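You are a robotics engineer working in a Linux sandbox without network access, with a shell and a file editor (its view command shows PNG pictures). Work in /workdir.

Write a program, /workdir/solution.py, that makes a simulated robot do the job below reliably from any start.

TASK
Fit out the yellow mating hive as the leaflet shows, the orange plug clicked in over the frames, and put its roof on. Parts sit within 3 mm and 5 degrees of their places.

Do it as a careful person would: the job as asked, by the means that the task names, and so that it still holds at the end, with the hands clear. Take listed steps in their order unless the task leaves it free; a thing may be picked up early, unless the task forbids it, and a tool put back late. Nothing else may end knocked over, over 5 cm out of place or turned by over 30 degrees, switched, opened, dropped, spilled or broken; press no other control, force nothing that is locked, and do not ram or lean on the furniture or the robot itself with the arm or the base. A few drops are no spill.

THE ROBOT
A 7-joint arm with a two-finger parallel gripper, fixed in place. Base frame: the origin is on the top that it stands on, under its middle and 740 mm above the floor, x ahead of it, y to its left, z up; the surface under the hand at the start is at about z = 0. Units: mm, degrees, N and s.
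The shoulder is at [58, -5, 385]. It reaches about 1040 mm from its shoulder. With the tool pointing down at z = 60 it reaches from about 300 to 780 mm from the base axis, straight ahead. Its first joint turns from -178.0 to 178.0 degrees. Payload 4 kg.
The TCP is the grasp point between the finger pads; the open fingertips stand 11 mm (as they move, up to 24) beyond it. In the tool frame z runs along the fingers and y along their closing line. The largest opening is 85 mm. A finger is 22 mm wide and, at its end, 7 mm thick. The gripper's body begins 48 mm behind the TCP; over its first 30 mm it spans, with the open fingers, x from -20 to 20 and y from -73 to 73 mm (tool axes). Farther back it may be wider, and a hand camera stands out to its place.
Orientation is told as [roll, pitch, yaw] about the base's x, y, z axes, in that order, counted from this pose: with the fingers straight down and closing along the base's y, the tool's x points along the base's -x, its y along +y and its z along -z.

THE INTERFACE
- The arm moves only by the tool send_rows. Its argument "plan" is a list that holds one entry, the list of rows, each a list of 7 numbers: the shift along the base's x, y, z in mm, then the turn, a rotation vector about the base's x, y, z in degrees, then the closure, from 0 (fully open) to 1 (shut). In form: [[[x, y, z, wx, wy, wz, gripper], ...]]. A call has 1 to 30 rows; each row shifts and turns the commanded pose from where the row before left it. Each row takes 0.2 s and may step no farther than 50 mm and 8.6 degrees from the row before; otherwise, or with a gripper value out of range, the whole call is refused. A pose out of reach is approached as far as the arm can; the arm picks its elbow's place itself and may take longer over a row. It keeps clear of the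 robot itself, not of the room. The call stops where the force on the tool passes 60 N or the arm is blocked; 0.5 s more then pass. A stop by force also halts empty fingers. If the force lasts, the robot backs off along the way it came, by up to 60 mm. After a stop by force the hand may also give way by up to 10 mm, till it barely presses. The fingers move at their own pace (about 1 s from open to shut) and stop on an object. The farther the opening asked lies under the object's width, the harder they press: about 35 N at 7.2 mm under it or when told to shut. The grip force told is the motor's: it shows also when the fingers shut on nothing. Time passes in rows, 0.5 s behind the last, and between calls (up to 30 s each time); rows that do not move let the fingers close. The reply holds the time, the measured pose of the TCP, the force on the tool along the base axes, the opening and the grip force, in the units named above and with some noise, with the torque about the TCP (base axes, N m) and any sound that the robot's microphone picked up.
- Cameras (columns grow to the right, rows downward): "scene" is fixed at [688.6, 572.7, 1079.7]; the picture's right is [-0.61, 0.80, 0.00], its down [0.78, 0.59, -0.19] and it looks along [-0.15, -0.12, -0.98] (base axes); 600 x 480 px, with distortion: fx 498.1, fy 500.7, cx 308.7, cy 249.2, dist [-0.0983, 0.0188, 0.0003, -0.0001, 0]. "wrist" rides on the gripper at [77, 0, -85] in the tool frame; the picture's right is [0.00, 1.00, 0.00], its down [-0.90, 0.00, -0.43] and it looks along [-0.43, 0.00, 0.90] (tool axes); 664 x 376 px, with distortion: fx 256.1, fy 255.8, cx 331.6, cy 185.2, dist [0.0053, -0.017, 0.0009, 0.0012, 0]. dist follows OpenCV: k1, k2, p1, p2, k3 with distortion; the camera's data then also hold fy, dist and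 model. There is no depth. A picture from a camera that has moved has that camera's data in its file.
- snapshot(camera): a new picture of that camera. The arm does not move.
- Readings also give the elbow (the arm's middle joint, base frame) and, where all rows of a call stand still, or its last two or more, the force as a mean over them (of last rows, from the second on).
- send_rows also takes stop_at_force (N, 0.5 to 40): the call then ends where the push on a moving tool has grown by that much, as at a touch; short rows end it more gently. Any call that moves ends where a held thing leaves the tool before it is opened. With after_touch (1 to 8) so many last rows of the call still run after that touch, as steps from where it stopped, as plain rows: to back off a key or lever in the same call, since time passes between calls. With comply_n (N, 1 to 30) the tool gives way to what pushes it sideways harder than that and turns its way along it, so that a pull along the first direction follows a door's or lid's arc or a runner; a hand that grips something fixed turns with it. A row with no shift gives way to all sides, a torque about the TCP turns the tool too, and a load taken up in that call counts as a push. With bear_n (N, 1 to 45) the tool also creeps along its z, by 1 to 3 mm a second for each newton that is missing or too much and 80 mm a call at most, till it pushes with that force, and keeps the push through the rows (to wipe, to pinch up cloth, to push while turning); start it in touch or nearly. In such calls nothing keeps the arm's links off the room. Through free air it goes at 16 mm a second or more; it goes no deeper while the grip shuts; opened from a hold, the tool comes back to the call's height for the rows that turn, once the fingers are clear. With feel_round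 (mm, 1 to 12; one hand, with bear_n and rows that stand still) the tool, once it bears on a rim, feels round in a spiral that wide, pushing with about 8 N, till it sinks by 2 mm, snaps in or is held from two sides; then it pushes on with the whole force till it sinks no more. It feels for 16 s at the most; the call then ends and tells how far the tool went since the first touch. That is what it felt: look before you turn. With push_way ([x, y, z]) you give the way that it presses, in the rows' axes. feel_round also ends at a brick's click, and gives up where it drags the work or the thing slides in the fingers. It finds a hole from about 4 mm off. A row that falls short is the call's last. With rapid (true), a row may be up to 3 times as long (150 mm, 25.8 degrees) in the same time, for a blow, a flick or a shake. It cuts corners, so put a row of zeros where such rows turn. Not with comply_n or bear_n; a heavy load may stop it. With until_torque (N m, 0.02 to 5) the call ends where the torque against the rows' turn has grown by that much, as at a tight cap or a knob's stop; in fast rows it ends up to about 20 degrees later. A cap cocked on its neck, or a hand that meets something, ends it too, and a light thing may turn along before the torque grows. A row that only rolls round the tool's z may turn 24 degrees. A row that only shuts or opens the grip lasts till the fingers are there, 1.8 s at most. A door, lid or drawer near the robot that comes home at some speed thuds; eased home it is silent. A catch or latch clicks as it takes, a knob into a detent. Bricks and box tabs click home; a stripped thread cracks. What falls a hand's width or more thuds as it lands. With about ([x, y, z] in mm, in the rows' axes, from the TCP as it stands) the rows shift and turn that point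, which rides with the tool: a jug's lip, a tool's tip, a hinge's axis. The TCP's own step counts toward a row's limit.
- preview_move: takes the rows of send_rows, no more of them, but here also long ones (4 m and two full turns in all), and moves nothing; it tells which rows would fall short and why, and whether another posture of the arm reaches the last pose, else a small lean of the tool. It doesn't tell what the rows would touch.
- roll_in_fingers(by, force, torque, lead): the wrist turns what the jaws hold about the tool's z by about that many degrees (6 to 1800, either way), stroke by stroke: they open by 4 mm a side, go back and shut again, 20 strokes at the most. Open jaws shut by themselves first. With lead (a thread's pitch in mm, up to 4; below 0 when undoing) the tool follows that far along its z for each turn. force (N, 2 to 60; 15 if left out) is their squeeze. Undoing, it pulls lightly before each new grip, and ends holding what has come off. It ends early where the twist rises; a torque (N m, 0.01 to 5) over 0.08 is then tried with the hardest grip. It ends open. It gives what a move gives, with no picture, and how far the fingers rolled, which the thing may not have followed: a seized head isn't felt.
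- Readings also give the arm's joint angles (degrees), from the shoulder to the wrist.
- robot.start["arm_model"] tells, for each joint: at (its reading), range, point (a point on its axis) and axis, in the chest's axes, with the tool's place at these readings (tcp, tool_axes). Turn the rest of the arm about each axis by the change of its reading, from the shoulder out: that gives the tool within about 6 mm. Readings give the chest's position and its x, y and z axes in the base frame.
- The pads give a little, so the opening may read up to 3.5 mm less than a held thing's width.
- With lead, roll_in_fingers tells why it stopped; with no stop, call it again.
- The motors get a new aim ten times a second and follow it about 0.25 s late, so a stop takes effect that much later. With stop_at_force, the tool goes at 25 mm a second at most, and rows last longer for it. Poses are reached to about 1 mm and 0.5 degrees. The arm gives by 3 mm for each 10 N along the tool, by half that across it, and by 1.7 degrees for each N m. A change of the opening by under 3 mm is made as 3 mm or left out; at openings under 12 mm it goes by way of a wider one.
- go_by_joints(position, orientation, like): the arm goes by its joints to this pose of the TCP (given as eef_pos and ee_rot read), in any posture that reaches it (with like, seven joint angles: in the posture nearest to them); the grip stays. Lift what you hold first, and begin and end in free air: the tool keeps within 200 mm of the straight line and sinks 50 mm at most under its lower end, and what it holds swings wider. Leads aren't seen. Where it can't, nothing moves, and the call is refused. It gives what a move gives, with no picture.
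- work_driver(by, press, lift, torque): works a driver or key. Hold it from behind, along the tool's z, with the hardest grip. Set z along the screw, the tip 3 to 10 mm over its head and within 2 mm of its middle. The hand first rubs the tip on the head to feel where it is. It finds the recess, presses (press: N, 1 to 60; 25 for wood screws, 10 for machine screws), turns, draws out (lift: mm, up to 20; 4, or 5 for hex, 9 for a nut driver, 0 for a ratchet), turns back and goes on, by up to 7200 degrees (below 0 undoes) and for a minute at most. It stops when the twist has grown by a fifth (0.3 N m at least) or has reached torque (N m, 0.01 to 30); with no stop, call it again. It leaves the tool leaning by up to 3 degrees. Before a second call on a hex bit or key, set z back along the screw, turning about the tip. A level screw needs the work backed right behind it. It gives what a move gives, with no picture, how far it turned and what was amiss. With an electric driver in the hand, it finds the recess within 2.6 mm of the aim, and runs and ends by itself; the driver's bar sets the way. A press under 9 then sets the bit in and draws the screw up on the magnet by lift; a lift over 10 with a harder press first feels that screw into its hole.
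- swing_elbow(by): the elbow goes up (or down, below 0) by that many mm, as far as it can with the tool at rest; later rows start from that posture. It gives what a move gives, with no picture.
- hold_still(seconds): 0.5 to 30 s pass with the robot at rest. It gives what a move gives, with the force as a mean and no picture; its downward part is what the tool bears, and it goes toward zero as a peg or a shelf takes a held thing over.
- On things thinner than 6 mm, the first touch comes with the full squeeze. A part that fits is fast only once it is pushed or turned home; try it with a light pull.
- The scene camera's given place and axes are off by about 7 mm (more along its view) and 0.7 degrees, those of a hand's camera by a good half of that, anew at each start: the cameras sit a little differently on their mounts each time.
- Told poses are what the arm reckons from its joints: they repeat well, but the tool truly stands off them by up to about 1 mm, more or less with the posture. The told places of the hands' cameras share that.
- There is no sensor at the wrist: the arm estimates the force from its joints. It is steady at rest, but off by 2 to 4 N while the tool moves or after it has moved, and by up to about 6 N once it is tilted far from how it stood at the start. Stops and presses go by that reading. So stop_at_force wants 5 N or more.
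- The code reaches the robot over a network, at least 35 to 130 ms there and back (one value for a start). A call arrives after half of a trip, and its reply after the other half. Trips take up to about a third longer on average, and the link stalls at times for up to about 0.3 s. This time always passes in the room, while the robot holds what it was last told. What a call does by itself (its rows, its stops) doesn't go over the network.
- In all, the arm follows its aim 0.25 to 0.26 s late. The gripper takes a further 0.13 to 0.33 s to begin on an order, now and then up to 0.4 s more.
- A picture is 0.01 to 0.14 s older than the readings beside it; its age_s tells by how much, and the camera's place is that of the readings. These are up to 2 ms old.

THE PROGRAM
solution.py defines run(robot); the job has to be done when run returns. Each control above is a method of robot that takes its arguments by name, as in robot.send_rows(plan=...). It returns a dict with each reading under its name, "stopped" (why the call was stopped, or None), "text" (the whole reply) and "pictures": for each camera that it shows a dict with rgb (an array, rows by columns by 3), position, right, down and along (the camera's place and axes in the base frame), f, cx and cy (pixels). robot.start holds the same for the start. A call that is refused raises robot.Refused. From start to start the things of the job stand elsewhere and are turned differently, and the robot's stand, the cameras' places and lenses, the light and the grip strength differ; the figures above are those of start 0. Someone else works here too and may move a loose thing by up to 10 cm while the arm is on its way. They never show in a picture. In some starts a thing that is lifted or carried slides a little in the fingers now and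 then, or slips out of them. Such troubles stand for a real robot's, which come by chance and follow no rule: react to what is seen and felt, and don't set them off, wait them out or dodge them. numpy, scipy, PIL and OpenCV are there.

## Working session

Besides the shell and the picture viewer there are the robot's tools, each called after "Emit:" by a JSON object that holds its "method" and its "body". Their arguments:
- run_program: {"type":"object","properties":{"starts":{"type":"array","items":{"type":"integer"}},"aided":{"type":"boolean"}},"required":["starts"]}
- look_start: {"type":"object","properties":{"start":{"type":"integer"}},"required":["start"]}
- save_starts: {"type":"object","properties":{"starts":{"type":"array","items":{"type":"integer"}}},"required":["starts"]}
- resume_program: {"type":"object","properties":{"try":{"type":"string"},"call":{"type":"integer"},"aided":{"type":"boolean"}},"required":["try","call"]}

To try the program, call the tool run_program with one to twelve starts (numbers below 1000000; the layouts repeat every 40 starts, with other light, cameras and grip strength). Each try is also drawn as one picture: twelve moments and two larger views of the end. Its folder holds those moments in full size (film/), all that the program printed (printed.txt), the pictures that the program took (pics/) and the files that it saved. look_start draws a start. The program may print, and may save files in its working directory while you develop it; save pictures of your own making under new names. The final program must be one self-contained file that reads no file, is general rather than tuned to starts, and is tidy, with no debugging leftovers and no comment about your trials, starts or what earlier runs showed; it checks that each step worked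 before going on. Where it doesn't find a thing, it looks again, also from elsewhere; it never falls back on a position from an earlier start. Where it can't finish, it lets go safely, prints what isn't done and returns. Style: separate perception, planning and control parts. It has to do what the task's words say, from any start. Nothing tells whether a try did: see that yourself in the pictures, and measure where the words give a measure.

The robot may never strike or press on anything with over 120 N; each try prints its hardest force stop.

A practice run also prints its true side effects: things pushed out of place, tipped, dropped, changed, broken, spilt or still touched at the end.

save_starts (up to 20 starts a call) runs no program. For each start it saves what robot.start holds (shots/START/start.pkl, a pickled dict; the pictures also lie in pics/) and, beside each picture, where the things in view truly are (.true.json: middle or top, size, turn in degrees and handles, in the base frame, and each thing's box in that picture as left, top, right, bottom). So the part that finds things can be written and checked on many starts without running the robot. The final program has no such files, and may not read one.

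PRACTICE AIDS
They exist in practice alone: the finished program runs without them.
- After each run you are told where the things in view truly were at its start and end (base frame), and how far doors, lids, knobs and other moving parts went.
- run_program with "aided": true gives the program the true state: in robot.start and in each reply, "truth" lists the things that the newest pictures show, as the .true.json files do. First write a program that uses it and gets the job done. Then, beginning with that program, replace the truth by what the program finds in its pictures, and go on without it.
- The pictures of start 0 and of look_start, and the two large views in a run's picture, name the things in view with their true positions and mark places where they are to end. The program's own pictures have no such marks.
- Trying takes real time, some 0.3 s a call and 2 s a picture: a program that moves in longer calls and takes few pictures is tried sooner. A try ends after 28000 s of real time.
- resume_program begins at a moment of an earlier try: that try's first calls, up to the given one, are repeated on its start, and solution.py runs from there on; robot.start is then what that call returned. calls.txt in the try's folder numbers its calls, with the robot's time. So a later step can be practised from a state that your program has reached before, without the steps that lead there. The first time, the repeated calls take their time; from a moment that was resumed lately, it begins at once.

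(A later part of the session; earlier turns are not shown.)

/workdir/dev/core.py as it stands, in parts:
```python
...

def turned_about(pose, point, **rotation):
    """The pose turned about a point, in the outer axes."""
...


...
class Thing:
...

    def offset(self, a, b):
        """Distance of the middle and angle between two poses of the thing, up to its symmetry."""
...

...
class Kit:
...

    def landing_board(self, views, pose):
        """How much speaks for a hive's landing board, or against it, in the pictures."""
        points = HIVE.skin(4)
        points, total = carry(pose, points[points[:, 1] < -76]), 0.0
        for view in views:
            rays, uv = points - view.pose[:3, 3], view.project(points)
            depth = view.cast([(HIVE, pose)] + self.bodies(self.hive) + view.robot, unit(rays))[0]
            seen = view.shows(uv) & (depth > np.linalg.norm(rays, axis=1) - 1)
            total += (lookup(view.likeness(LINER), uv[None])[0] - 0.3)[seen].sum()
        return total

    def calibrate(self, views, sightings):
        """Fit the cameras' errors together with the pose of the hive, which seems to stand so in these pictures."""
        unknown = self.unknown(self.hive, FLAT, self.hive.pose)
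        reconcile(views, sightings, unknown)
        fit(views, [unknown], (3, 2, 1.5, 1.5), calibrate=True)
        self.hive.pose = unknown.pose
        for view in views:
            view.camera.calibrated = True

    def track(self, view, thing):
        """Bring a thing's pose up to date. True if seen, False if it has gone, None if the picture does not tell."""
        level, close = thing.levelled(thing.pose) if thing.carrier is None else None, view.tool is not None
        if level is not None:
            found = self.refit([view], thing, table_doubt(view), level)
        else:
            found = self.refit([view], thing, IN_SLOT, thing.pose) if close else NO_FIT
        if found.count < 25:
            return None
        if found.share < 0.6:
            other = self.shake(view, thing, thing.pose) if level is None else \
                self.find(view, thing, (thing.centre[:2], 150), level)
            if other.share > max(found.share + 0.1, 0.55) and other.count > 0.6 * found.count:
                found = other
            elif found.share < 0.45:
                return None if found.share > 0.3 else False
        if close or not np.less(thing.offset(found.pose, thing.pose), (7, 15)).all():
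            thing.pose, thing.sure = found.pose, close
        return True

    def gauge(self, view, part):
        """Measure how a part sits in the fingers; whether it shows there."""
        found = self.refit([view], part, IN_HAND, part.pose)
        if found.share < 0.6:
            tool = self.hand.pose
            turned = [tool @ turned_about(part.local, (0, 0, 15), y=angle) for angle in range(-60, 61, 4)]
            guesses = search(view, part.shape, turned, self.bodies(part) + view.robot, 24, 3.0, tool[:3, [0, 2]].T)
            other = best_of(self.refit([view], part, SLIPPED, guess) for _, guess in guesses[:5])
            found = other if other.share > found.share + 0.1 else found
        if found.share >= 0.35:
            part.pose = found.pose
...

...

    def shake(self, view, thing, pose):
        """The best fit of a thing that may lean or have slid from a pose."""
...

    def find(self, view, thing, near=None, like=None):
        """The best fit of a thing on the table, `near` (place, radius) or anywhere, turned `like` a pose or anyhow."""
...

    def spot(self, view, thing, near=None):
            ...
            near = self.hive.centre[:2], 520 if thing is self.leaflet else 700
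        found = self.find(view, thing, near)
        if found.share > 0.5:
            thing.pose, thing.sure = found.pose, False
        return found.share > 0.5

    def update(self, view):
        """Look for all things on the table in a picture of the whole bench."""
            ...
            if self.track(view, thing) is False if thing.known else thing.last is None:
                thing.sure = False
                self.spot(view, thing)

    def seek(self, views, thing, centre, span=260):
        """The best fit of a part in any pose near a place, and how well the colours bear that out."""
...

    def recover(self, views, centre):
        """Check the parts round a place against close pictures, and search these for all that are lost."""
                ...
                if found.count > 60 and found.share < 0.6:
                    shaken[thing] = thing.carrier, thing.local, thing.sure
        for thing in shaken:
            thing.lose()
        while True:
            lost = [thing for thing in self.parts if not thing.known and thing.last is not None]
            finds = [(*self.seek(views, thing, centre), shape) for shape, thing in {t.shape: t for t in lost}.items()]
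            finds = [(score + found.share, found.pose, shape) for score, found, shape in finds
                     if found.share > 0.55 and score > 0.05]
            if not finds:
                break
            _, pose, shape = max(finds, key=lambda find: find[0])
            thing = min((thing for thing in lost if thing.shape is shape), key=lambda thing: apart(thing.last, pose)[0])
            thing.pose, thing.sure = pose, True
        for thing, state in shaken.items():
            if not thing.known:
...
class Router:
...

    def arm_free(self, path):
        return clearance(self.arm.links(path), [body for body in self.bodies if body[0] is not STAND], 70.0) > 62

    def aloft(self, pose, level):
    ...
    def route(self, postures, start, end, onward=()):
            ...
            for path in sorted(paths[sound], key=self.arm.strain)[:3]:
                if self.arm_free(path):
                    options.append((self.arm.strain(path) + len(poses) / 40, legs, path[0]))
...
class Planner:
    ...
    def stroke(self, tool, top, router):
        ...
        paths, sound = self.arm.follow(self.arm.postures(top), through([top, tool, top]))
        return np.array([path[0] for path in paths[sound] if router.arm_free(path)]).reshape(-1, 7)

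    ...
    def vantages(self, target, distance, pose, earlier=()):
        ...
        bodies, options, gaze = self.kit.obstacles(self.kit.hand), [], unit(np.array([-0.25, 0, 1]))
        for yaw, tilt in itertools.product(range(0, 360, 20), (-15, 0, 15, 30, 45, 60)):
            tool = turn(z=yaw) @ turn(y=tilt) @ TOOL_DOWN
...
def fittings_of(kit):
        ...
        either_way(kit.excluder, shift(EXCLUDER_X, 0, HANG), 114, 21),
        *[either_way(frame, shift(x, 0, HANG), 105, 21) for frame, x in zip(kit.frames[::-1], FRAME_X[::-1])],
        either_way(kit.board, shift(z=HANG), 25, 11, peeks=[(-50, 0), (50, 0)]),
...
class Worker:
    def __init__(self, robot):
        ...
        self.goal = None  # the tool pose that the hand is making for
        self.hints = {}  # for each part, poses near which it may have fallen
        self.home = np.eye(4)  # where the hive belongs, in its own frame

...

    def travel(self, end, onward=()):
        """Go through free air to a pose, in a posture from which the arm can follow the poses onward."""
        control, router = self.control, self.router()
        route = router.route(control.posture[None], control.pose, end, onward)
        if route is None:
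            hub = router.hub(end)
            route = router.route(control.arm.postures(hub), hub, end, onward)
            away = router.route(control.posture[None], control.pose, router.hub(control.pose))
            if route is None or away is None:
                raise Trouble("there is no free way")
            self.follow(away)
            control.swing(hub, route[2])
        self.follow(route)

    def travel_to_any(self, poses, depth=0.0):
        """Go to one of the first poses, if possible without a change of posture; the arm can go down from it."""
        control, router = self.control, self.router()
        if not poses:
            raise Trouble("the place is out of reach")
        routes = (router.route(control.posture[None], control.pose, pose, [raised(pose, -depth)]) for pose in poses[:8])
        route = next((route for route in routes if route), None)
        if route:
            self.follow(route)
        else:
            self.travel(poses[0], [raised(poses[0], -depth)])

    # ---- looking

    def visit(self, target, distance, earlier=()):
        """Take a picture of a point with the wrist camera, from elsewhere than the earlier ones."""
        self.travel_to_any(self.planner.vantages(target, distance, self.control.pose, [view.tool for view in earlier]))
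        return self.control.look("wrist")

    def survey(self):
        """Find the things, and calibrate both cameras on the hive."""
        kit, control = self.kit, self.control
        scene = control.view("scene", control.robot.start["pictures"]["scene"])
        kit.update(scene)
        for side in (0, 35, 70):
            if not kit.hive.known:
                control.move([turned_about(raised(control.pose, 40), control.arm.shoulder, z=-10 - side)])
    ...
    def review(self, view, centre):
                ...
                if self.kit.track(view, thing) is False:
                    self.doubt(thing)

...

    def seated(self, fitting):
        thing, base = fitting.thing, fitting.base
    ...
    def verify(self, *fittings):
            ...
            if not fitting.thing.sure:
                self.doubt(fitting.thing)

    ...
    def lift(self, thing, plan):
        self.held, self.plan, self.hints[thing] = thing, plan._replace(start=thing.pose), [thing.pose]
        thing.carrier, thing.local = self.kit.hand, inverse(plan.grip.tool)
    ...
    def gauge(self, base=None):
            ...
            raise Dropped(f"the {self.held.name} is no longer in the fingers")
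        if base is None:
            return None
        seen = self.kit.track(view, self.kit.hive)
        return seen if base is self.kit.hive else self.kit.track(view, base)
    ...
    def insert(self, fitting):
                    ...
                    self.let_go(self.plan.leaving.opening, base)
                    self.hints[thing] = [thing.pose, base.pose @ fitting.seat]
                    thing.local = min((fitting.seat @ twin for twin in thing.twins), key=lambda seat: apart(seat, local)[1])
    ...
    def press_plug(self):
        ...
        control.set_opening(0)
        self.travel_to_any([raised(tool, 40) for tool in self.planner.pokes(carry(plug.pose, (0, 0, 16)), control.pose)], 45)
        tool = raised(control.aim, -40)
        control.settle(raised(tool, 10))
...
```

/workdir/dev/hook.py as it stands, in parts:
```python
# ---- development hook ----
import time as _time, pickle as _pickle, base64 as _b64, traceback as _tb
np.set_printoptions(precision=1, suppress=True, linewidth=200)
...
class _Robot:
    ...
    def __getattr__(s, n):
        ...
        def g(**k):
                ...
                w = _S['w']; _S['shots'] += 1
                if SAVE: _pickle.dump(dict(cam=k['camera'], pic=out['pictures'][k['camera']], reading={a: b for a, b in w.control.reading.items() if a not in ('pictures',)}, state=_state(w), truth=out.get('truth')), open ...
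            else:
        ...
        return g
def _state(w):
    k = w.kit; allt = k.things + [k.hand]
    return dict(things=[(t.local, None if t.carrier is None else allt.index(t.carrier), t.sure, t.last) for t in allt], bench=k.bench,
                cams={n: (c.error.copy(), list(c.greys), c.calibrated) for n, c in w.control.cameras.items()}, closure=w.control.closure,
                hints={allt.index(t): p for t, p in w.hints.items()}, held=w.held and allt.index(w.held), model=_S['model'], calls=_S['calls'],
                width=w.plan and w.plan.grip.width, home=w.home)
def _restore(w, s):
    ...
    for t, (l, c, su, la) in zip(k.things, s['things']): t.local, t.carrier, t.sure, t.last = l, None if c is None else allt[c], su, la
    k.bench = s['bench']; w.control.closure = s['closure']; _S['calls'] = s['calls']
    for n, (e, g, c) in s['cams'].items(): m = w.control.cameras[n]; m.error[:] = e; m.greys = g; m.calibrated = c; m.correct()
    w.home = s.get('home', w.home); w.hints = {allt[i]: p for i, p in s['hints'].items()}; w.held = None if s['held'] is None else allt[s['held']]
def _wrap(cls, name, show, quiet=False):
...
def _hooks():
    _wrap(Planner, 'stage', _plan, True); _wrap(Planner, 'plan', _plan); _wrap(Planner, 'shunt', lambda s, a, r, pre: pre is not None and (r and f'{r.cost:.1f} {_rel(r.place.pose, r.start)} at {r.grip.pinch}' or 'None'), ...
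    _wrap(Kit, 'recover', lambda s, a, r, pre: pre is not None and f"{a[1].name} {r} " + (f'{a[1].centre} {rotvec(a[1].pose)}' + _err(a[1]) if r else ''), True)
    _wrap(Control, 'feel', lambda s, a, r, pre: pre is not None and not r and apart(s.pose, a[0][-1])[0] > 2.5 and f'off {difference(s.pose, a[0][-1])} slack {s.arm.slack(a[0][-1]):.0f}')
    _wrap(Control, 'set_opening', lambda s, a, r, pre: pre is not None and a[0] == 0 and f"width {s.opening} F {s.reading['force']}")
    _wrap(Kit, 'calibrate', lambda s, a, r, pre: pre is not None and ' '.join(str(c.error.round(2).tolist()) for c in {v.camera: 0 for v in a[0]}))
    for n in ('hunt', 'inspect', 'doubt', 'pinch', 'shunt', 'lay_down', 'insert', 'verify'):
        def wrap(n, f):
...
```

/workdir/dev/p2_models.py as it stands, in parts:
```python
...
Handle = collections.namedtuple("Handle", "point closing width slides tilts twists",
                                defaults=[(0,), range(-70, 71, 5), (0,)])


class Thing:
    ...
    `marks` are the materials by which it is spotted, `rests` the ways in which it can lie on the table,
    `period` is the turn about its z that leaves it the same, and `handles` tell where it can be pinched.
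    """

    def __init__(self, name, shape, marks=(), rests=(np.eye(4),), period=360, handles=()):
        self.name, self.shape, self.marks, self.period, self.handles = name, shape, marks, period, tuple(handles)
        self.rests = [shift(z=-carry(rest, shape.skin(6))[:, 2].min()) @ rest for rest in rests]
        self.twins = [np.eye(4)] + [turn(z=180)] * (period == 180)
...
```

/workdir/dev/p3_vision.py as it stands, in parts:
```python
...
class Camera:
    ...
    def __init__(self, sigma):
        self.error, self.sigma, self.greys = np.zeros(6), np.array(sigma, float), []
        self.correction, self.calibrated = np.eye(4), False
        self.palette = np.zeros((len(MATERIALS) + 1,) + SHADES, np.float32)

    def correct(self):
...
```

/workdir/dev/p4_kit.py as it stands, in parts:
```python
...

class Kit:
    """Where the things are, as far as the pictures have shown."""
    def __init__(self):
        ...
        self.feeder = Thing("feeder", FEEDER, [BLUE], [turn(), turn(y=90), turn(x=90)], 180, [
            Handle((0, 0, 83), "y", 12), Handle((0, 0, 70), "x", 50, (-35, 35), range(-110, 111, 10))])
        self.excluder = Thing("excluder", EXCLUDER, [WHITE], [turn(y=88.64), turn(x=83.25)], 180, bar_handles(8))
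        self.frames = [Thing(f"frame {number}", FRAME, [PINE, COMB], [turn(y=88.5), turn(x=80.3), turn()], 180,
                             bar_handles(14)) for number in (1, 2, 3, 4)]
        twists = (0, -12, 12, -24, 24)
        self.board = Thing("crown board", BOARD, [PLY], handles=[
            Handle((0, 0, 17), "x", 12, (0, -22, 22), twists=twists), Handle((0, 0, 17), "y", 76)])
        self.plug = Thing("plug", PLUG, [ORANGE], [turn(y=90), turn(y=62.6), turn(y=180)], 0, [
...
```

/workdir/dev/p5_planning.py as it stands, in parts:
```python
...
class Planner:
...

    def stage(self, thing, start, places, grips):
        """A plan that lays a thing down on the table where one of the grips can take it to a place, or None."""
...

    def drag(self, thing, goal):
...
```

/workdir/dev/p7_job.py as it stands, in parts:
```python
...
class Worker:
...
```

```bash
cd /workdir/dev; python - <<'E'
from ed import sub
# ---------- kit
s=open('p4_kit.py').read()
a=s.index('    def calibrate(self, views, sightings):'); b=s.index('    def gauge(self, view, part):')
s=s[:a]+'''    def calibrate(self, views, sightings):
        """Fit the cameras' errors to pictures in which the hive seems to stand so; whether they all agree then."""
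        ahead, reverse = (sum(self.landing_board(view, pose @ turn(z=yaw)) for view, pose in zip(views, sightings))
                          for yaw in (0, 180))
        sightings = [pose @ turn(z=180 * (reverse > ahead)) for pose in sightings]
        unknown = self.unknown(self.hive, FLAT, upright(sightings[-1]))
        reconcile(views, sightings, unknown)
        fit(views, [unknown], (3, 2, 1.5, 1.5), calibrate=True)
        for view in views:
            view.camera.calibrated = True
        for thing in self.loose():
            if thing.known:
                thing.pose = unknown.pose @ (turn() if thing is self.hive else inverse(sightings[0]) @ thing.pose)
        self.hive.sure = all(agreement(view, HIVE, unknown.pose, unknown.others + view.robot)[0] > 0.55 for view in views)
        return self.hive.sure

    def learn(self, view, but=()):
        Chart(view, self.bodies()).learn(but)

    def track(self, view, thing):
        """Bring a thing's pose up to date. True if seen, False if it has gone, None if the picture does not tell."""
        level, close = thing.levelled(thing.pose) if thing.carrier is None else None, view.tool is not None
        if level is not None:
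            found = self.refit([view], thing, table_doubt(view), level)
        else:
            found = self.refit([view], thing, IN_SLOT, thing.pose) if close else NO_FIT
        if found.count < 25:
            return None
        if found.share < 0.6 and level is not None:
            other = self.find(view, thing, (thing.centre[:2], 150), level)
            if other.share > max(found.share + 0.1, 0.55) and other.count > 0.6 * found.count:
                found = other
        if found.share < 0.45:
            return None if found.share > 0.3 else False
        if close or not np.less(thing.offset(found.pose, thing.pose), (7, 15)).all():
            thing.pose, thing.sure = found.pose, close
        return True

'''+s[b:]
s=s.replace('''    def landing_board(self, views, pose):
        """How much speaks for a hive's landing board, or against it, in the pictures."""
        points = HIVE.skin(4)
        points, total = carry(pose, points[points[:, 1] < -76]), 0.0
        for view in views:
            rays, uv = points - view.pose[:3, 3], view.project(points)
            depth = view.cast([(HIVE, pose)] + self.bodies(self.hive) + view.robot, unit(rays))[0]
            seen = view.shows(uv) & (depth > np.linalg.norm(rays, axis=1) - 1)
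            total += (lookup(view.likeness(LINER), uv[None])[0] - 0.3)[seen].sum()
        return total
''','''    def landing_board(self, view, pose):
        """How much speaks for the landing board of a hive in this pose, or against it."""
        points = carry(pose, HIVE.skin(4)[HIVE.skin(4)[:, 1] < -76])
        rays, uv = points - view.pose[:3, 3], view.project(points)
        depth = view.cast([(HIVE, pose)] + self.bodies(self.hive) + view.robot, unit(rays))[0]
        seen = view.shows(uv) & (depth > np.linalg.norm(rays, axis=1) - 1)
        return (lookup(view.likeness(LINER), uv[None])[0] - 0.3)[seen].sum()
''')
a=s.index('    def shake(self'); b=s.index('    def find(self')
s=s[:a]+s[b:]
s=s.replace('''                thing.sure = False
                self.spot(view, thing)
''','''                thing.sure = False
                self.spot(view, thing)
        self.learn(view)
''')
a=s.index('    def seek(self'); b=s.index('    def recover(self')
s=s[:a]+'''    def quest(self, views, thing, centre, span):
        odds, bodies = views[0].camera.odds(), self.bodies(thing)
        return Quest([Chart(view, bodies).weigh(odds) for view in views], thing.shape, bodies, centre, span)

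    def seek(self, views, thing, centre):
        """The merit and the fit of the best pose, whatever it is, in which close pictures show a part near a place."""
        quest, tried, results = self.quest(views, thing, centre, 260), [], [(0.0, NO_FIT)]

        def examine(pose):
            found = self.refit(views, thing, ADRIFT, pose)
            colours = quest.rate(found.pose[None] @ shift(*thing.shape.centre))[0]
            if found.count > 60 and colours > 0 and self.plausible(thing, found.pose):
                results.append(((found.share + 0.5 * colours) * found.count ** 0.25, found))
                results.sort(key=lambda result: -result[0])

        for pose in quest.best(thing.hints):
            if len(tried) < 12 and not any(np.less(thing.offset(pose, other), (12, 15)).all() for other in tried):
                tried.append(pose)
                examine(pose)
        for step in quest.random.normal(0, 3, (12, 6)):
            if 0.3 < results[0][1].share < 0.75:
                examine(nudged(results[0][1].pose @ shift(*thing.shape.centre), step) @ shift(*-thing.shape.centre))
        return results[0]

'''+s[b:]
s=s.replace('''            finds = [(*self.seek(views, thing, centre), shape) for shape, thing in {t.shape: t for t in lost}.items()]
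            finds = [(score + found.share, found.pose, shape) for score, found, shape in finds
                     if found.share > 0.55 and score > 0.05]
            if not finds:
                break
            _, pose, shape = max(finds, key=lambda find: find[0])
            thing = min((thing for thing in lost if thing.shape is shape), key=lambda thing: apart(thing.last, pose)[0])
            thing.pose, thing.sure = pose, True
''','''            finds = {thing.shape: self.seek(views, thing, centre) for thing in lost}
            shape = max(finds, key=lambda shape: finds[shape][1].share, default=None)
            if shape is None or finds[shape][1].share < 0.58:
                break
            pose = finds[shape][1].pose
            thing = min((thing for thing in lost if thing.shape is shape), key=lambda thing: apart(thing.last, pose)[0])
            level = thing.levelled(pose)
            thing.pose, thing.sure = pose if level is None else level, True
''')
s=s.replace('''                    shaken[thing] = thing.carrier, thing.local, thing.sure
''','''                    shaken[thing] = thing.carrier, thing.local, thing.sure
                elif found.count > 60:
                    thing.pose = found.pose
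''')
s=s.replace('''        found = self.find(view, thing, near)
        if found.share > 0.5:
            thing.pose, thing.sure = found.pose, False
        return found.share > 0.5
''','''        found = self.find(view, thing, near)
        seen = found.share > 0.5 and (self.bench is None or self.on_bench(found.pose[:2, 3], -150))
        if seen:
            thing.pose, thing.sure = found.pose, False
        return seen
''')
open('p4_kit.py','w').write(s)
sub('p1_geometry.py','''def turned_about(''','''def upright(pose):
    """The pose stood on the table."""
    return shift(*pose[:2, 3]) @ turn(z=heading(pose[:2, 0]))


def turned_about(''')
# ---------- planning
sub('p5_planning.py','''    def arm_free(self, path):
        return clearance(self.arm.links(path), [body for body in self.bodies if body[0] is not STAND], 70.0) > 62
''','''    def arm_room(self, path):
        """The clearance of the arm's links in these postures, beyond what they need."""
        return clearance(self.arm.links(path), [body for body in self.bodies if body[0] is not STAND], 70.0) - 62
''')
sub('p5_planning.py','if self.arm_free(path):','if self.arm_room(path) > min(self.arm_room(path[:1]) - 3, 0):')
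sub('p5_planning.py','if router.arm_free(path)]','if router.arm_room(path) > 0]')
sub('p5_planning.py','(-15, 0, 15, 30, 45, 60)','(-15, 0, 15, 30, 45)')
# ---------- job
s=open('p7_job.py').read()
s=s.replace('zip(kit.frames[::-1], FRAME_X[::-1])','zip(kit.frames, FRAME_X[::-1])')
s=s.replace('''        self.hints = {}  # for each part, poses near which it may have fallen
''','')
a=s.index('    def travel(self, end'); b=s.index('    def seated(self')
s=s[:a]+'''    def travel(self, end, onward=()):
        """Go through free air to a pose, in a posture from which the arm can follow the poses onward."""
        self.travel_to_any([(end, onward)])

    def travel_to_any(self, goals):
        """Go to one of the first (pose, poses onward), if possible without a change of posture."""
        control, router = self.control, self.router()
        for end, onward in goals[:8]:
            route = router.route(control.posture[None], control.pose, end, onward)
            if route:
                return self.follow(route)
        for end, onward in goals[:20]:
            hub = router.hub(end)
            route = router.route(control.arm.postures(hub), hub, end, onward)
            if route:
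                away = router.route(control.posture[None], control.pose, router.hub(control.pose))
                if away:
                    self.follow(away)
                else:
                    control.feel([router.aloft(control.pose, 300)], 15)
                if router.aloft(control.pose, 250)[2, 3] > control.pose[2, 3] + 1:
                    break
                control.swing(hub, route[2])
                return self.follow(route)
        raise Trouble("there is no free way")

    # ---- looking

    def visit(self, target, distance, earlier=()):
        """Take a picture of a point with the wrist camera, from elsewhere than the earlier ones."""
        poses = self.planner.vantages(target, distance, self.control.pose, [view.tool for view in earlier])
        self.travel_to_any([(pose, ()) for pose in poses])
        return self.control.look("wrist")

    def calibrate(self, scene):
        """Calibrate both cameras on the hive, which the scene camera has found; whether that has worked."""
        kit, views, sightings = self.kit, [scene], [self.kit.hive.pose]
        for distance in (300, 240, 240):
            views.append(self.visit(kit.hive.centre, distance, views[1:]))
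            found = kit.sight_hive(views[-1])
            if found.share < 0.6:
                return False
            sightings.append(found.pose)
            kit.hive.pose = upright(found.pose)
        kit.hive.pose = sightings[0]
        if kit.calibrate(views, sightings):
            for view in views[1:]:
                kit.learn(view)
            kit.update(scene)
            kit.update(self.control.look("scene"))
        return kit.hive.sure

    def survey(self):
        """Find the things and calibrate the cameras; the arm moves out of the way where that fails."""
        kit, control = self.kit, self.control
        scene = control.view("scene", control.robot.start["pictures"]["scene"])
        for side in (-25, 50, -25, -25, None):
            kit.update(scene)
            if kit.hive.known and self.calibrate(scene):
                break
            if side is None:
                raise Trouble("the hive is not to be seen")
            for camera in control.cameras.values():
                camera.reset()
            hub = self.router().hub(control.pose)
            control.feel(through([control.pose, hub, turned_about(hub, control.arm.shoulder, z=side)]))
            scene = control.look("scene")
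        for thing in kit.loose():
            if not thing.known and thing is not kit.rest:
                self.hunt(thing)
        kit.mark_bench()

    def review(self, view, centre):
        """Bring what stands near a point up to date."""
        for thing in self.kit.things:
            if thing.known and thing is not self.held and thing.shape.distance(carry(inverse(thing.pose), [centre]))[0] < 90:
                if self.kit.track(view, thing) is False and not thing.rides(self.kit.hive):
                    thing.doubt()
        self.kit.learn(view)

    def inspect(self, thing):
        """Find a thing on the table in a close picture, or lose it."""
        views = []
        while len(views) < 2 and not thing.sure and thing.levelled(thing.pose) is not None:
            views.append(self.visit(thing.centre, 170 + thing.shape.radius, views))
            like = thing.levelled(thing.pose) if thing is self.kit.hive else None
            found = self.kit.find(views[-1], thing, (thing.centre[:2], 130), like)
            if found.share > 0.55 and (thing not in self.kit.parts or self.kit.plausible(thing, found.pose)):
                thing.pose, thing.sure = found.pose, True
                self.review(views[-1], thing.centre)
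        if not thing.sure:
            thing.lose()

    def examine(self, site, thing):
        """Look at a place from several sides, till a lost part is found there."""
        kit, views = self.kit, []
        while len(views) < 5 and not thing.known:
            views.append(self.visit(np.r_[site, 50], 290, views))
            for other in kit.loose():
                if other.known and other.levelled(other.pose) is not None and kit.track(views[-1], other) is False:
                    other.sure = False
            kit.learn(views[-1], but=(YELLOW, LINER))
            if len(views) >= 3:
                kit.recover(views, site)

    def hunt(self, thing):
        """Look for a lost thing: round its last place, where the scene camera shows its colours, then all over."""
        kit = self.kit
        middle = (kit.hive.pose if kit.hive.known else kit.hive.last)[:3, 3] * (1, 1, 0)
        if thing in kit.parts and thing.last is not None:
            self.examine(carry(thing.last, thing.shape.centre)[:2], thing)
            if not thing.known:
                self.control.feel([self.router().hub(self.control.pose)])
                pose = kit.quest([self.control.look("scene")], thing, middle[:2], 600).best([])[0]
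                if kit.on_bench(pose[:2, 3], -150):
                    self.examine(carry(pose, thing.shape.centre)[:2], thing)
        for back, aside in ((None, None), (250, 200), (250, -200), (0, 250), (-150, 0), (0, -250)):
            if thing.known:
                return
            if back is None:
                kit.spot(self.control.look("scene"), thing)
            else:
                site = middle - back * unit(middle) + aside * np.cross(UP, unit(middle))
                kit.spot(self.visit(site, 430), thing, (site[:2], 380))
            if thing.known:
                self.inspect(thing)

    def locate(self, thing):
        """Make sure of where a part is, and of what is round it."""
        kit = self.kit
        kit.update(self.control.look("scene"))
        for other in dict.fromkeys([thing.carrier or thing, kit.hive] + kit.things):
            needed = other in (thing.carrier or thing, kit.hive)
            if needed and other.known and not other.sure:
                self.inspect(other)
            if not other.known and other.carrier is None and (needed or other.last is not None):
                self.hunt(other)
                other.last = other.last if needed else None
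        if not thing.known or not kit.hive.known:
            raise Trouble(f"the {(thing if kit.hive.known else kit.hive).name} is not to be seen")

'''+s[b:]
s=s.replace('self.doubt(fitting.thing)','fitting.thing.doubt()').replace('self.doubt(thing)','thing.doubt()')
s=s.replace('''        self.held, self.plan, self.hints[thing] = thing,''','''        self.held, self.plan, thing.hints = thing,''')
s=s.replace('self.hints[thing] = [thing.pose,','thing.hints = [thing.pose,')
s=s.replace('''        if not (thing.carrier or thing).sure \\
                or not all(''','''        if thing.known and not thing.sure:
            thing.doubt()
        if not thing.sure or not all(''')
s=s.replace('''        self.travel_to_any([raised(tool, 40) for tool in self.planner.pokes(carry(plug.pose, (0, 0, 16)), control.pose)], 45)
''','''        pokes = self.planner.pokes(carry(plug.pose, (0, 0, 16)), control.pose)
        self.travel_to_any([(raised(tool, 40), [raised(tool, -5)]) for tool in pokes])
''')
s=s.replace('''        if base is None:
            return None
        seen =''','''        self.kit.learn(view)
        if base is None:
            return None
        seen =''')
open('p7_job.py','w').write(s)
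sub('p2_models.py','''    def offset(self, a, b):''','''    def doubt(self):
        """Note that the thing is not where it was thought to be; one that was not on the table may be anywhere."""
        self.sure = False
        if self.known and (self.carrier is not None or self.levelled(self.pose) is None):
            self.lose()

    def offset(self, a, b):''')
sub('p3_vision.py','''        self.error, self.sigma, self.greys = np.zeros(6), np.array(sigma, float), []
        self.correction, self.calibrated = np.eye(4), False
        self.palette = np.zeros((len(MATERIALS) + 1,) + SHADES, np.float32)
''','''        self.sigma, self.greys = np.array(sigma, float), []
        self.palette = np.zeros((len(MATERIALS) + 1,) + SHADES, np.float32)
        self.reset()

    def reset(self):
        self.error, self.correction, self.calibrated = np.zeros(6), np.eye(4), False
''')
# ---------- hooks
s=open('hook.py').read()
s=s.replace("hints={allt.index(t): p for t, p in w.hints.items()}, ","hints={i: t.hints for i, t in enumerate(allt)}, ")
s=s.replace("w.hints = {allt[i]: p for i, p in s['hints'].items()}; ","[setattr(allt[i], 'hints', p) for i, p in s['hints'].items()]; ")
s=s.replace("def _state(w):\n    k = w.kit; allt = k.things + [k.hand]\n    return dict(","def _state(w, pal=True):\n    k = w.kit; allt = k.things + [k.hand]\n    return dict(pal={n: _zlib.compress(c.palette.astype(np.float16).tobytes(), 1) for n, c in w.control.cameras.items() if pal}, ")
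s=s.replace("traceback as _tb","traceback as _tb, zlib as _zlib").replace("state=_state(w), truth","state=_state(w, w.held is None and any(t.last is not None for t in w.kit.things)), truth")
s=s.replace("    k.bench = s['bench'];","    for n, p in s.get('pal', {}).items(): c = w.control.cameras[n]; c.palette[:] = np.frombuffer(_zlib.decompress(p), np.float16).reshape(c.palette.shape)\n    k.bench = s['bench'];")
a=s.index("    _wrap(Kit, 'recover'"); b=s.index("    _wrap(Control, 'feel'")
s=s[:a]+"""    def _seek(s, a, r, pre):
        if pre is None: return
        f = r[1]; t = a[1]
        if f.pose is None: return t.name + ' none'
        c = carry(f.pose, t.shape.centre); e = [np.array(x['centre']) - c for x in _S['truth'] if x['name'].split()[-1] in t.name.split() and 'rest' not in x['name']]
        return f"{t.name} sh {f.share:.2f} n {f.count} at {c} up {f.pose[2, :3].round(2).tolist()}" + (f' TRUE{min(e, key=np.linalg.norm)}' if e else '')
    _wrap(Kit, 'seek', _seek, True); _wrap(Kit, 'sight_hive', lambda s, a, r, pre: pre is not None and f'{r.share:.2f}', True)
    doubt = Thing.doubt
    def d(self): _log(' > doubt', self.name); doubt(self)
    Thing.doubt = d
"""+s[b:]
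s=s.replace("('hunt', 'inspect', 'doubt', 'pinch'","('hunt', 'examine', 'inspect', 'pinch'").replace("pre is not None and ' '.join(str(c.error","pre is not None and str(r) + ' '.join(str(c.error")
open('hook.py','w').write(s)
sub('rv.py',"w.hints={allt[i]:p for i,p in s.get('hints',{}).items()};","[setattr(allt[i],'hints',p) for i,p in s.get('hints',{}).items()]; [w.control.cameras[n].palette.__setitem__(slice(None),np.frombuffer(zlib.decompress(p),np.float16).reshape((-1,)+SHADES)) for n,p in s.get('pal',{}).items()];")
sub('rv.py','import os','import os,zlib')
s=open('t25.py').read()
a=s.index('    ims=[]; seek'); b=s.index('    for run in sys.argv[2:]')
s=s[:a]+'    ims=[]\n'+s[b:]
s=s.replace("            P=t.pose if t.known else last\n","""            if t.known:
                f=[f for f in fittings_of(k) if f.thing is t][0]; t0=time.time(); p=w.planner.choose(f)
                print('     plan',p and (round(p.cost,1),p.grip.width,p.grip.pinch.round(),round(p.grip.cost,1),p.taking.way,'direct' if p.place.local is not None else 'staged'),f'{time.time()-t0:.0f}s')
            P=t.pose if t.known else last
""")
open('t25.py','w').write(s)
E
python mk.py; python -m pyflakes core.py 2>/dev/null; export OMP_NUM_THREADS=1;  python t25.py b 18.7 18.9 > /tmp/a.txt & python t25.py a 18.10 18.11; wait; cat /tmp/a.txt
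```

```text
18.10 excluder 4s [('frame 1', array([-0.96,  0.31,  0.78])), ('excluder', array([-0.35, -0.02, -0.05]))] LOST []
     plan (np.float64(3.9), 8, array([ -0., -25.,  -5.]), np.float64(0.9), array([0., 0., 1.]), 'direct') 4s
18.10 frame 1 7s [('frame 1', array([0.16, 0.98, 0.94])), ('frame 2', array([-0.72,  0.37,  0.61])), ('frame 3', array([-1.15, -1.46,  0.44])), ('frame 4', array([-0.54,  0.55,  0.9 ])), ('excluder', array([-0.03, -0.05,  0.06]))] LOST []
     plan None 7s
18.10 frame 3 4s [('frame 1', array([ 0.16, -0.33,  0.29])), ('frame 2', array([-0.83, -0.33,  1.32])), ('frame 3', array([-0.42,  0.34,  1.13])), ('frame 4', array([-0.48,  0.52,  1.34])), ('excluder', array([0.41, 0.1 , 0.55]))] LOST []
     plan None 2s
18.10 plug 5s [('frame 1', array([-0.55, -0.23,  0.33])), ('frame 2', array([-1.25, -0.28,  1.12])), ('frame 3', array([-1.22,  0.06,  1.12])), ('frame 4', array([-0.35,  0.75,  0.77])), ('excluder', array([-0.18,  0.22,  0.55])), ('plug', array([-0.02,  0.03,  0.11]))] LOST []
     plan None 2s
18.10 crown board 3s [('crown board', array([-0.63,  0.12,  0.  ]))] LOST []
     plan (np.float64(3.8), 76, array([-1.,  0., 21.]), np.float64(1.6), array([0., 0., 1.]), 'direct') 5s
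18.11 crown board 2s [('crown board', array([-0.22,  0.13,  0.38]))] LOST []
     plan (np.float64(2.0), 12, array([ 0.,  0., 17.]), np.float64(0.8), array([ 0.02, -0.4 ,  1.  ]), 'direct') 0s
18.7 frame 1 6s [('frame 1', array([ 0.57,  0.06, -0.34])), ('frame 2', array([-1.02, -0.69, -0.19])), ('frame 3', array([-1.21, -0.79, -0.  ]))] LOST []
     plan (np.float64(14.7), 10, array([ -5., -63.,  -5.]), np.float64(2.2), array([0., 0., 1.]), 'staged') 14s
18.7 frame 3 4s [('frame 1', array([ 1.39,  1.03, -0.78])), ('frame 2', array([-0.96, -0.28,  0.62])), ('frame 3', array([-0.06, -0.32,  0.37])), ('frame 4', array([-1.1 , -0.65,  0.53])), ('excluder', array([-1.15, -0.92, -0.45]))] LOST []
     plan None 4s
18.7 gate 11s [('frame 1', array([1.89, 1.44, 0.01])), ('frame 2', array([-0.62, -0.48,  0.01])), ('frame 3', array([ 0.94, -0.45,  0.1 ])), ('frame 4', array([-2.98,  1.27, -0.07])), ('excluder', array([-1.12, -0.47, -0.85])), ('gate', array([-0.04, -0.41, -0.32]))] LOST []
     plan (np.float64(13.5), 50, array([ 0., -2., 55.]), np.float64(1.5), array([0., 0., 1.]), 'staged') 11s
18.9 excluder 4s [('frame 1', array([-0.06,  0.16,  0.29])), ('frame 2', array([-0.34, -0.43,  0.19])), ('frame 3', array([-0.19,  0.2 ,  0.33])), ('frame 4', array([-0.42,  0.03,  0.11])), ('excluder', array([-0.45,  0.06, -0.12]))] LOST []
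     plan None 3s
18.9 frame 3 28s [('frame 1', array([ 0.04,  0.19, -0.24])), ('frame 2', array([-0.49, -0.02,  0.27])), ('frame 3', array([-0.72, -0.03,  0.02])), ('frame 4', array([-0.33,  0.07,  0.03]))] LOST []
     plan (np.float64(2.3), 14, array([ 0.,  0., -5.]), np.float64(0.9), array([0., 0., 1.]), 'direct') 2s
18.9 feeder 4s [('frame 1', array([ 0.56, -0.81, -1.43])), ('feeder', array([ 0.3 , -0.67, -0.42]))] LOST []
     plan None 3s
18.9 crown board 3s [('feeder', array([ 0.49, -0.33,  0.06])), ('crown board', array([-0.56, -0.49, -0.77]))] LOST []
     plan (np.float64(3.2), 76, array([-1.,  0., 21.]), np.float64(1.6), array([-0.01, -0.17,  1.  ]), 'direct') 5s
```

```bash
cd /workdir/dev; python - <<'E'
from ed import sub
sub('p2_models.py','''`period` is the turn about its z that leaves it the same, and `handles` tell where it can be pinched.
    """

    def __init__(self, name, shape, marks=(), rests=(np.eye(4),), period=360, handles=()):
        self.name, self.shape, self.marks, self.period, self.handles = name, shape, marks, period, tuple(handles)
''','''`period` is the turn about its z that leaves it the same, and `handles` tell where it is best pinched.
    The `spares` are handles by which it can be got out of an awkward place.
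    """

    def __init__(self, name, shape, marks=(), rests=(np.eye(4),), period=360, handles=(), spares=()):
        self.name, self.shape, self.marks, self.period = name, shape, marks, period
        self.handles, self.spares = tuple(handles), tuple(spares)
''')
sub('p2_models.py','''                                defaults=[(0,), range(-70, 71, 5), (0,)])
''','''                                defaults=[(0,), range(-70, 71, 5), (0,)])
ALL_ROUND = range(0, 360, 15)
''')
sub('p4_kit.py','''class Kit:''','''def edge_handles(width, edge, side, foot):
    """A hanging part may also be taken across any of its edges, or by the lip of its top bar."""
    points = [(0, y, z) for y in (-side, side) for z in (-35, -60, foot)] + [(0, 0, foot)]
    return [Handle(point, "x", edge, tilts=ALL_ROUND) for point in points] + [
        Handle((0, y, -5), "x", width, tilts=ALL_ROUND) for y in (-61, -45, 45, 61)] + [
        Handle((x, y, -5), "z", 10, tilts=(0, 180)) for x in (-4.3, 4.3) for y in (-36, -18, 0, 18, 36)]


class Kit:''')
sub('p4_kit.py','''Handle((0, 0, 70), "x", 50, (-35, 35), range(-110, 111, 10))])''','''Handle((0, 0, 70), "x", 50, (-35, 35), range(-110, 111, 10))], [
            Handle((0, y, z), "x", 50, tilts=ALL_ROUND) for y in (-44, 0, 44) for z in (12, 45, 78)] + [
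            Handle((x, y, 84), "x", 3, tilts=range(-30, 31, 15)) for x in (-23.5, 23.5) for y in (-30, 30)] + [
            Handle((0, y, 84), "y", 3, tilts=range(-15, 16, 15)) for y in (-54.5, 54.5)])''')
sub('p4_kit.py','180, bar_handles(8))','180,\n                              bar_handles(8), edge_handles(8, 4, 53.5, -91))')
sub('p4_kit.py','bar_handles(14)) for','bar_handles(14), edge_handles(14, 10, 51, -83)) for')
sub('p4_kit.py','''Handle((0, 0, 17), "y", 76)])''','''Handle((0, 0, 17), "y", 76)], spares=[
            Handle((x, y, 3), "z", 6, tilts=ALL_ROUND) for x in (-104, 0, 104) for y in (-57, 0, 57) if x or y])''')
s=open('p5_planning.py').read()
a=s.index('    def stage(self'); b=s.index('    def drag(self')
s=s[:a]+'''    def lodgings(self, thing, start, rests, hands, gap):
        """Poses on the table, `gap` clear of all else, at which a grip of each of the hands is in easy reach."""
        centre, steps = thing.shape.centre, np.arange(-1000, 1001, 40)
        bodies, skin, margin = self.kit.obstacles(thing), thing.shape.skin(20), 0.5 * thing.shape.radius
        sites = [site for site in carry(start, centre)[:2] + np.array(list(itertools.product(steps, steps)))
                 if self.kit.on_bench(site, margin + 10)
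                 and clearance(np.array([[*site, 5], [*site, 50]]), bodies, margin, table=False) >= margin]
        turns = [turn(z=yaw) @ shift(*-carry(rest, centre)[:2]) @ rest @ twin
                 for rest in rests for twin in thing.twins for yaw in range(0, 360, 20)]
        poses = (np.array([shift(*site) for site in sites]).reshape(-1, 1, 4, 4) @ np.array(turns)).reshape(-1, 4, 4)
        costs = np.linalg.norm((poses - start)[:, :3] @ np.r_[centre, 1], axis=1) / 500
        costs += np.linalg.norm(rotvec(poses @ inverse(start)), axis=1) / 300
        for grips, cost in hands:
            eases = np.array([self.ease(poses @ grip.tool, HOVER) for grip in grips]) + cost[:, None]
            costs += np.minimum(np.sort(eases, axis=0)[:3], eases.min(0) + 3).mean(0)
        tried = []
        for pose in poses[np.argsort(costs)[:np.isfinite(costs).sum()]]:
            if clearance(carry(pose, skin), bodies, gap, table=False) >= gap \\
                    and not any(within(pose, other, 50, 30) for other in tried):
                tried.append(pose)
                yield pose

    def stage(self, thing, places, givers, takers):
        """A plan that lays a thing down on the table where one of the givers can take it to a place, or None."""
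        plans = []
        for pose in itertools.islice(self.lodgings(thing, thing.pose, thing.rests, [takers, givers], 20), 150):
            second = self.plan(thing, pose, places, givers[0])
            first = second and self.plan(thing, thing.pose, [Place(pose)], takers[0])
            if first:
                plans.append(first._replace(cost=first.cost + second.cost))
            if len(plans) >= 5:
                break
        return min(plans, key=lambda plan: plan.cost, default=None)

    def clear_away(self, thing, takers):
        """A plan that lays a thing down in the open, or else sets it down there as it is, or None."""
        start, attitude = thing.pose, thing.pose @ turn()
        attitude[2, 3] -= carry(start, thing.shape.skin(6))[:, 2].min()
        for rests, gap in itertools.product((thing.rests, [attitude]), (70, 45, 25)):
            for pose in itertools.islice(self.lodgings(thing, start, rests, [takers], gap), 25):
                plan = not within(pose, start, 60, 40) and self.plan(thing, start, [Place(pose)], takers[0])
                if plan:
                    return plan
        return None

    def choose(self, fitting, rescue=False):
        """A plan that takes a part to its seat, or else to the table, or None."""
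        thing = fitting.thing
        places = [place._replace(pose=fitting.base.pose @ place.pose, local=place.pose) for place in fitting.places]
        handy = grips_of(thing.shape, thing.handles)
        grips = [grip for grip in handy if fitting.sight((grip.tool @ WRIST_MOUNT)[:3, 3])]
        plan = self.plan(thing, thing.pose, places, grips)
        givers = plan or self.givers(thing, places, grips)
        if plan or not givers[0]:
            return plan
        takers = self.takers(thing, thing.pose, handy)
        plan = takers[0] and self.stage(thing, places, givers, takers)
        if plan or not rescue:
            return plan or None
        takers = self.takers(thing, thing.pose, handy + grips_of(thing.shape, thing.spares))
        return takers[0] and (self.stage(thing, places, givers, takers) or self.clear_away(thing, takers)) or None

'''+s[b:]
open('p5_planning.py','w').write(s)
sub('p7_job.py','plan = self.planner.choose(fitting)','plan = self.planner.choose(fitting, rescue=True)')
sub('hook.py',"_wrap(Planner, 'stage', _plan, True);","_wrap(Planner, 'stage', _plan, True); _wrap(Planner, 'clear_away', _plan, True);")
s=open('t25.py').read()
a=s.index("                f=[f for f in fittings_of(k)"); b=s.index("            P=t.pose if t.known")
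s=s[:a]+"""                allt=k.things; pickle.dump(dict(run=run,call=vs[-2].call,i=allt.index(t),poses=[(x.local,None if x.carrier is None else allt.index(x.carrier)) for x in allt]),open(f'/workdir/dev/cases/{run}_{vs[-2].call}.pkl','wb'))
"""+s[b:]
open('t25.py','w').write(s)
E
mkdir -p cases; cat > t29.py <<'E'
# plan for saved fallen poses
from rv import *
def case(f):
    c=pickle.load(open(f,'rb')); w,v=load(c['run'],c['call']); k=w.kit
    for x,(l,ca) in zip(k.things,c['poses']): x.local,x.carrier=l,None if ca is None else k.things[ca]
    t=k.things[c['i']]; return w,v,t,[f for f in fittings_of(k) if f.thing is t][0]
if __name__=='__main__':
  for f in sys.argv[1:]:
    w,v,t,fi=case(f); t0=time.time(); p=w.planner.choose(fi,True); P=w.planner
    tk=P.takers(t,t.pose,grips_of(t.shape,t.handles)+grips_of(t.shape,t.spares))
    print(f[6:],t.name,'up',t.pose[2,:3],'z',t.centre[2].round(),'takers',len(tk[0]),p and (round(float(p.cost),1),p.grip.width,p.grip.pinch.round(),round(float(p.grip.cost),1),p.taking.way,'direct' if p.place.local is not None else p.place.pose[2,:3]),f'{time.time()-t0:.0f}s',flush=True)
E
python mk.py; export OMP_NUM_THREADS=1;  python t25.py b 18.7 18.9 > /tmp/a.txt & python t25.py a 18.10 18.11 >/dev/null; wait; python t29.py cases/18.1* > /tmp/a.txt & python t29.py cases/18.[79]*; wait; cat /tmp/a.txt
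```

```text
18.7_136.pkl gate up [0.34 0.92 0.18] z 9.0 takers 9 (13.5, 50, array([ 0., -2., 55.]), 1.5, array([0., 0., 1.]), array([0.  , 0.97, 0.25])) 11s
18.7_57.pkl frame 1 up [-0.99 -0.09 -0.07] z 112.0 takers 4 (14.7, 10, array([ -5., -63.,  -5.]), 2.2, array([0., 0., 1.]), array([ 0.  , -0.99,  0.17])) 16s
18.7_94.pkl frame 3 up [ 0.82 -0.    0.57] z 29.0 takers 8 None 4s
18.9_109.pkl frame 3 up [-0.33 -0.    0.94] z 50.0 takers 36 (2.3, 14, array([ 0.,  0., -5.]), 0.9, array([0., 0., 1.]), 'direct') 3s
18.9_155.pkl feeder up [ 0.  1. -0.] z 68.0 takers 20 (10.6, 50, array([ 0., 42., 73.]), 0.5, array([0., 0., 1.]), array([0., 0., 1.])) 36s
18.9_200.pkl crown board up [-0.15  0.09  0.99] z 35.0 takers 79 (3.2, 76, array([-1.,  0., 21.]), 1.6, array([-0.01, -0.17,  1.  ]), 'direct') 8s
18.9_53.pkl excluder up [-1.   -0.    0.02] z 3.0 takers 0 None 6s
18.10_122.pkl frame 3 up [ 0.97  0.23 -0.04] z 24.0 takers 0 None 7s
18.10_164.pkl plug up [ 0.15 -0.88  0.45] z 24.0 takers 0 None 3s
18.10_203.pkl crown board up [ 0. -0.  1.] z 12.0 takers 120 (3.8, 76, array([-1.,  0., 21.]), 1.6, array([0., 0., 1.]), 'direct') 8s
18.10_49.pkl excluder up [ 0.01 -0.67  0.74] z 125.0 takers 52 (3.9, 8, array([ -0., -25.,  -5.]), 0.9, array([0., 0., 1.]), 'direct') 7s
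18.10_86.pkl frame 1 up [-0.61 -0.78  0.14] z 63.0 takers 16 None 4s
18.11_64.pkl crown board up [0.   0.37 0.93] z 36.0 takers 69 (2.0, 12, array([ 0.,  0., 17.]), 0.8, array([ 0.02, -0.4 ,  1.  ]), 'direct') 2s
```

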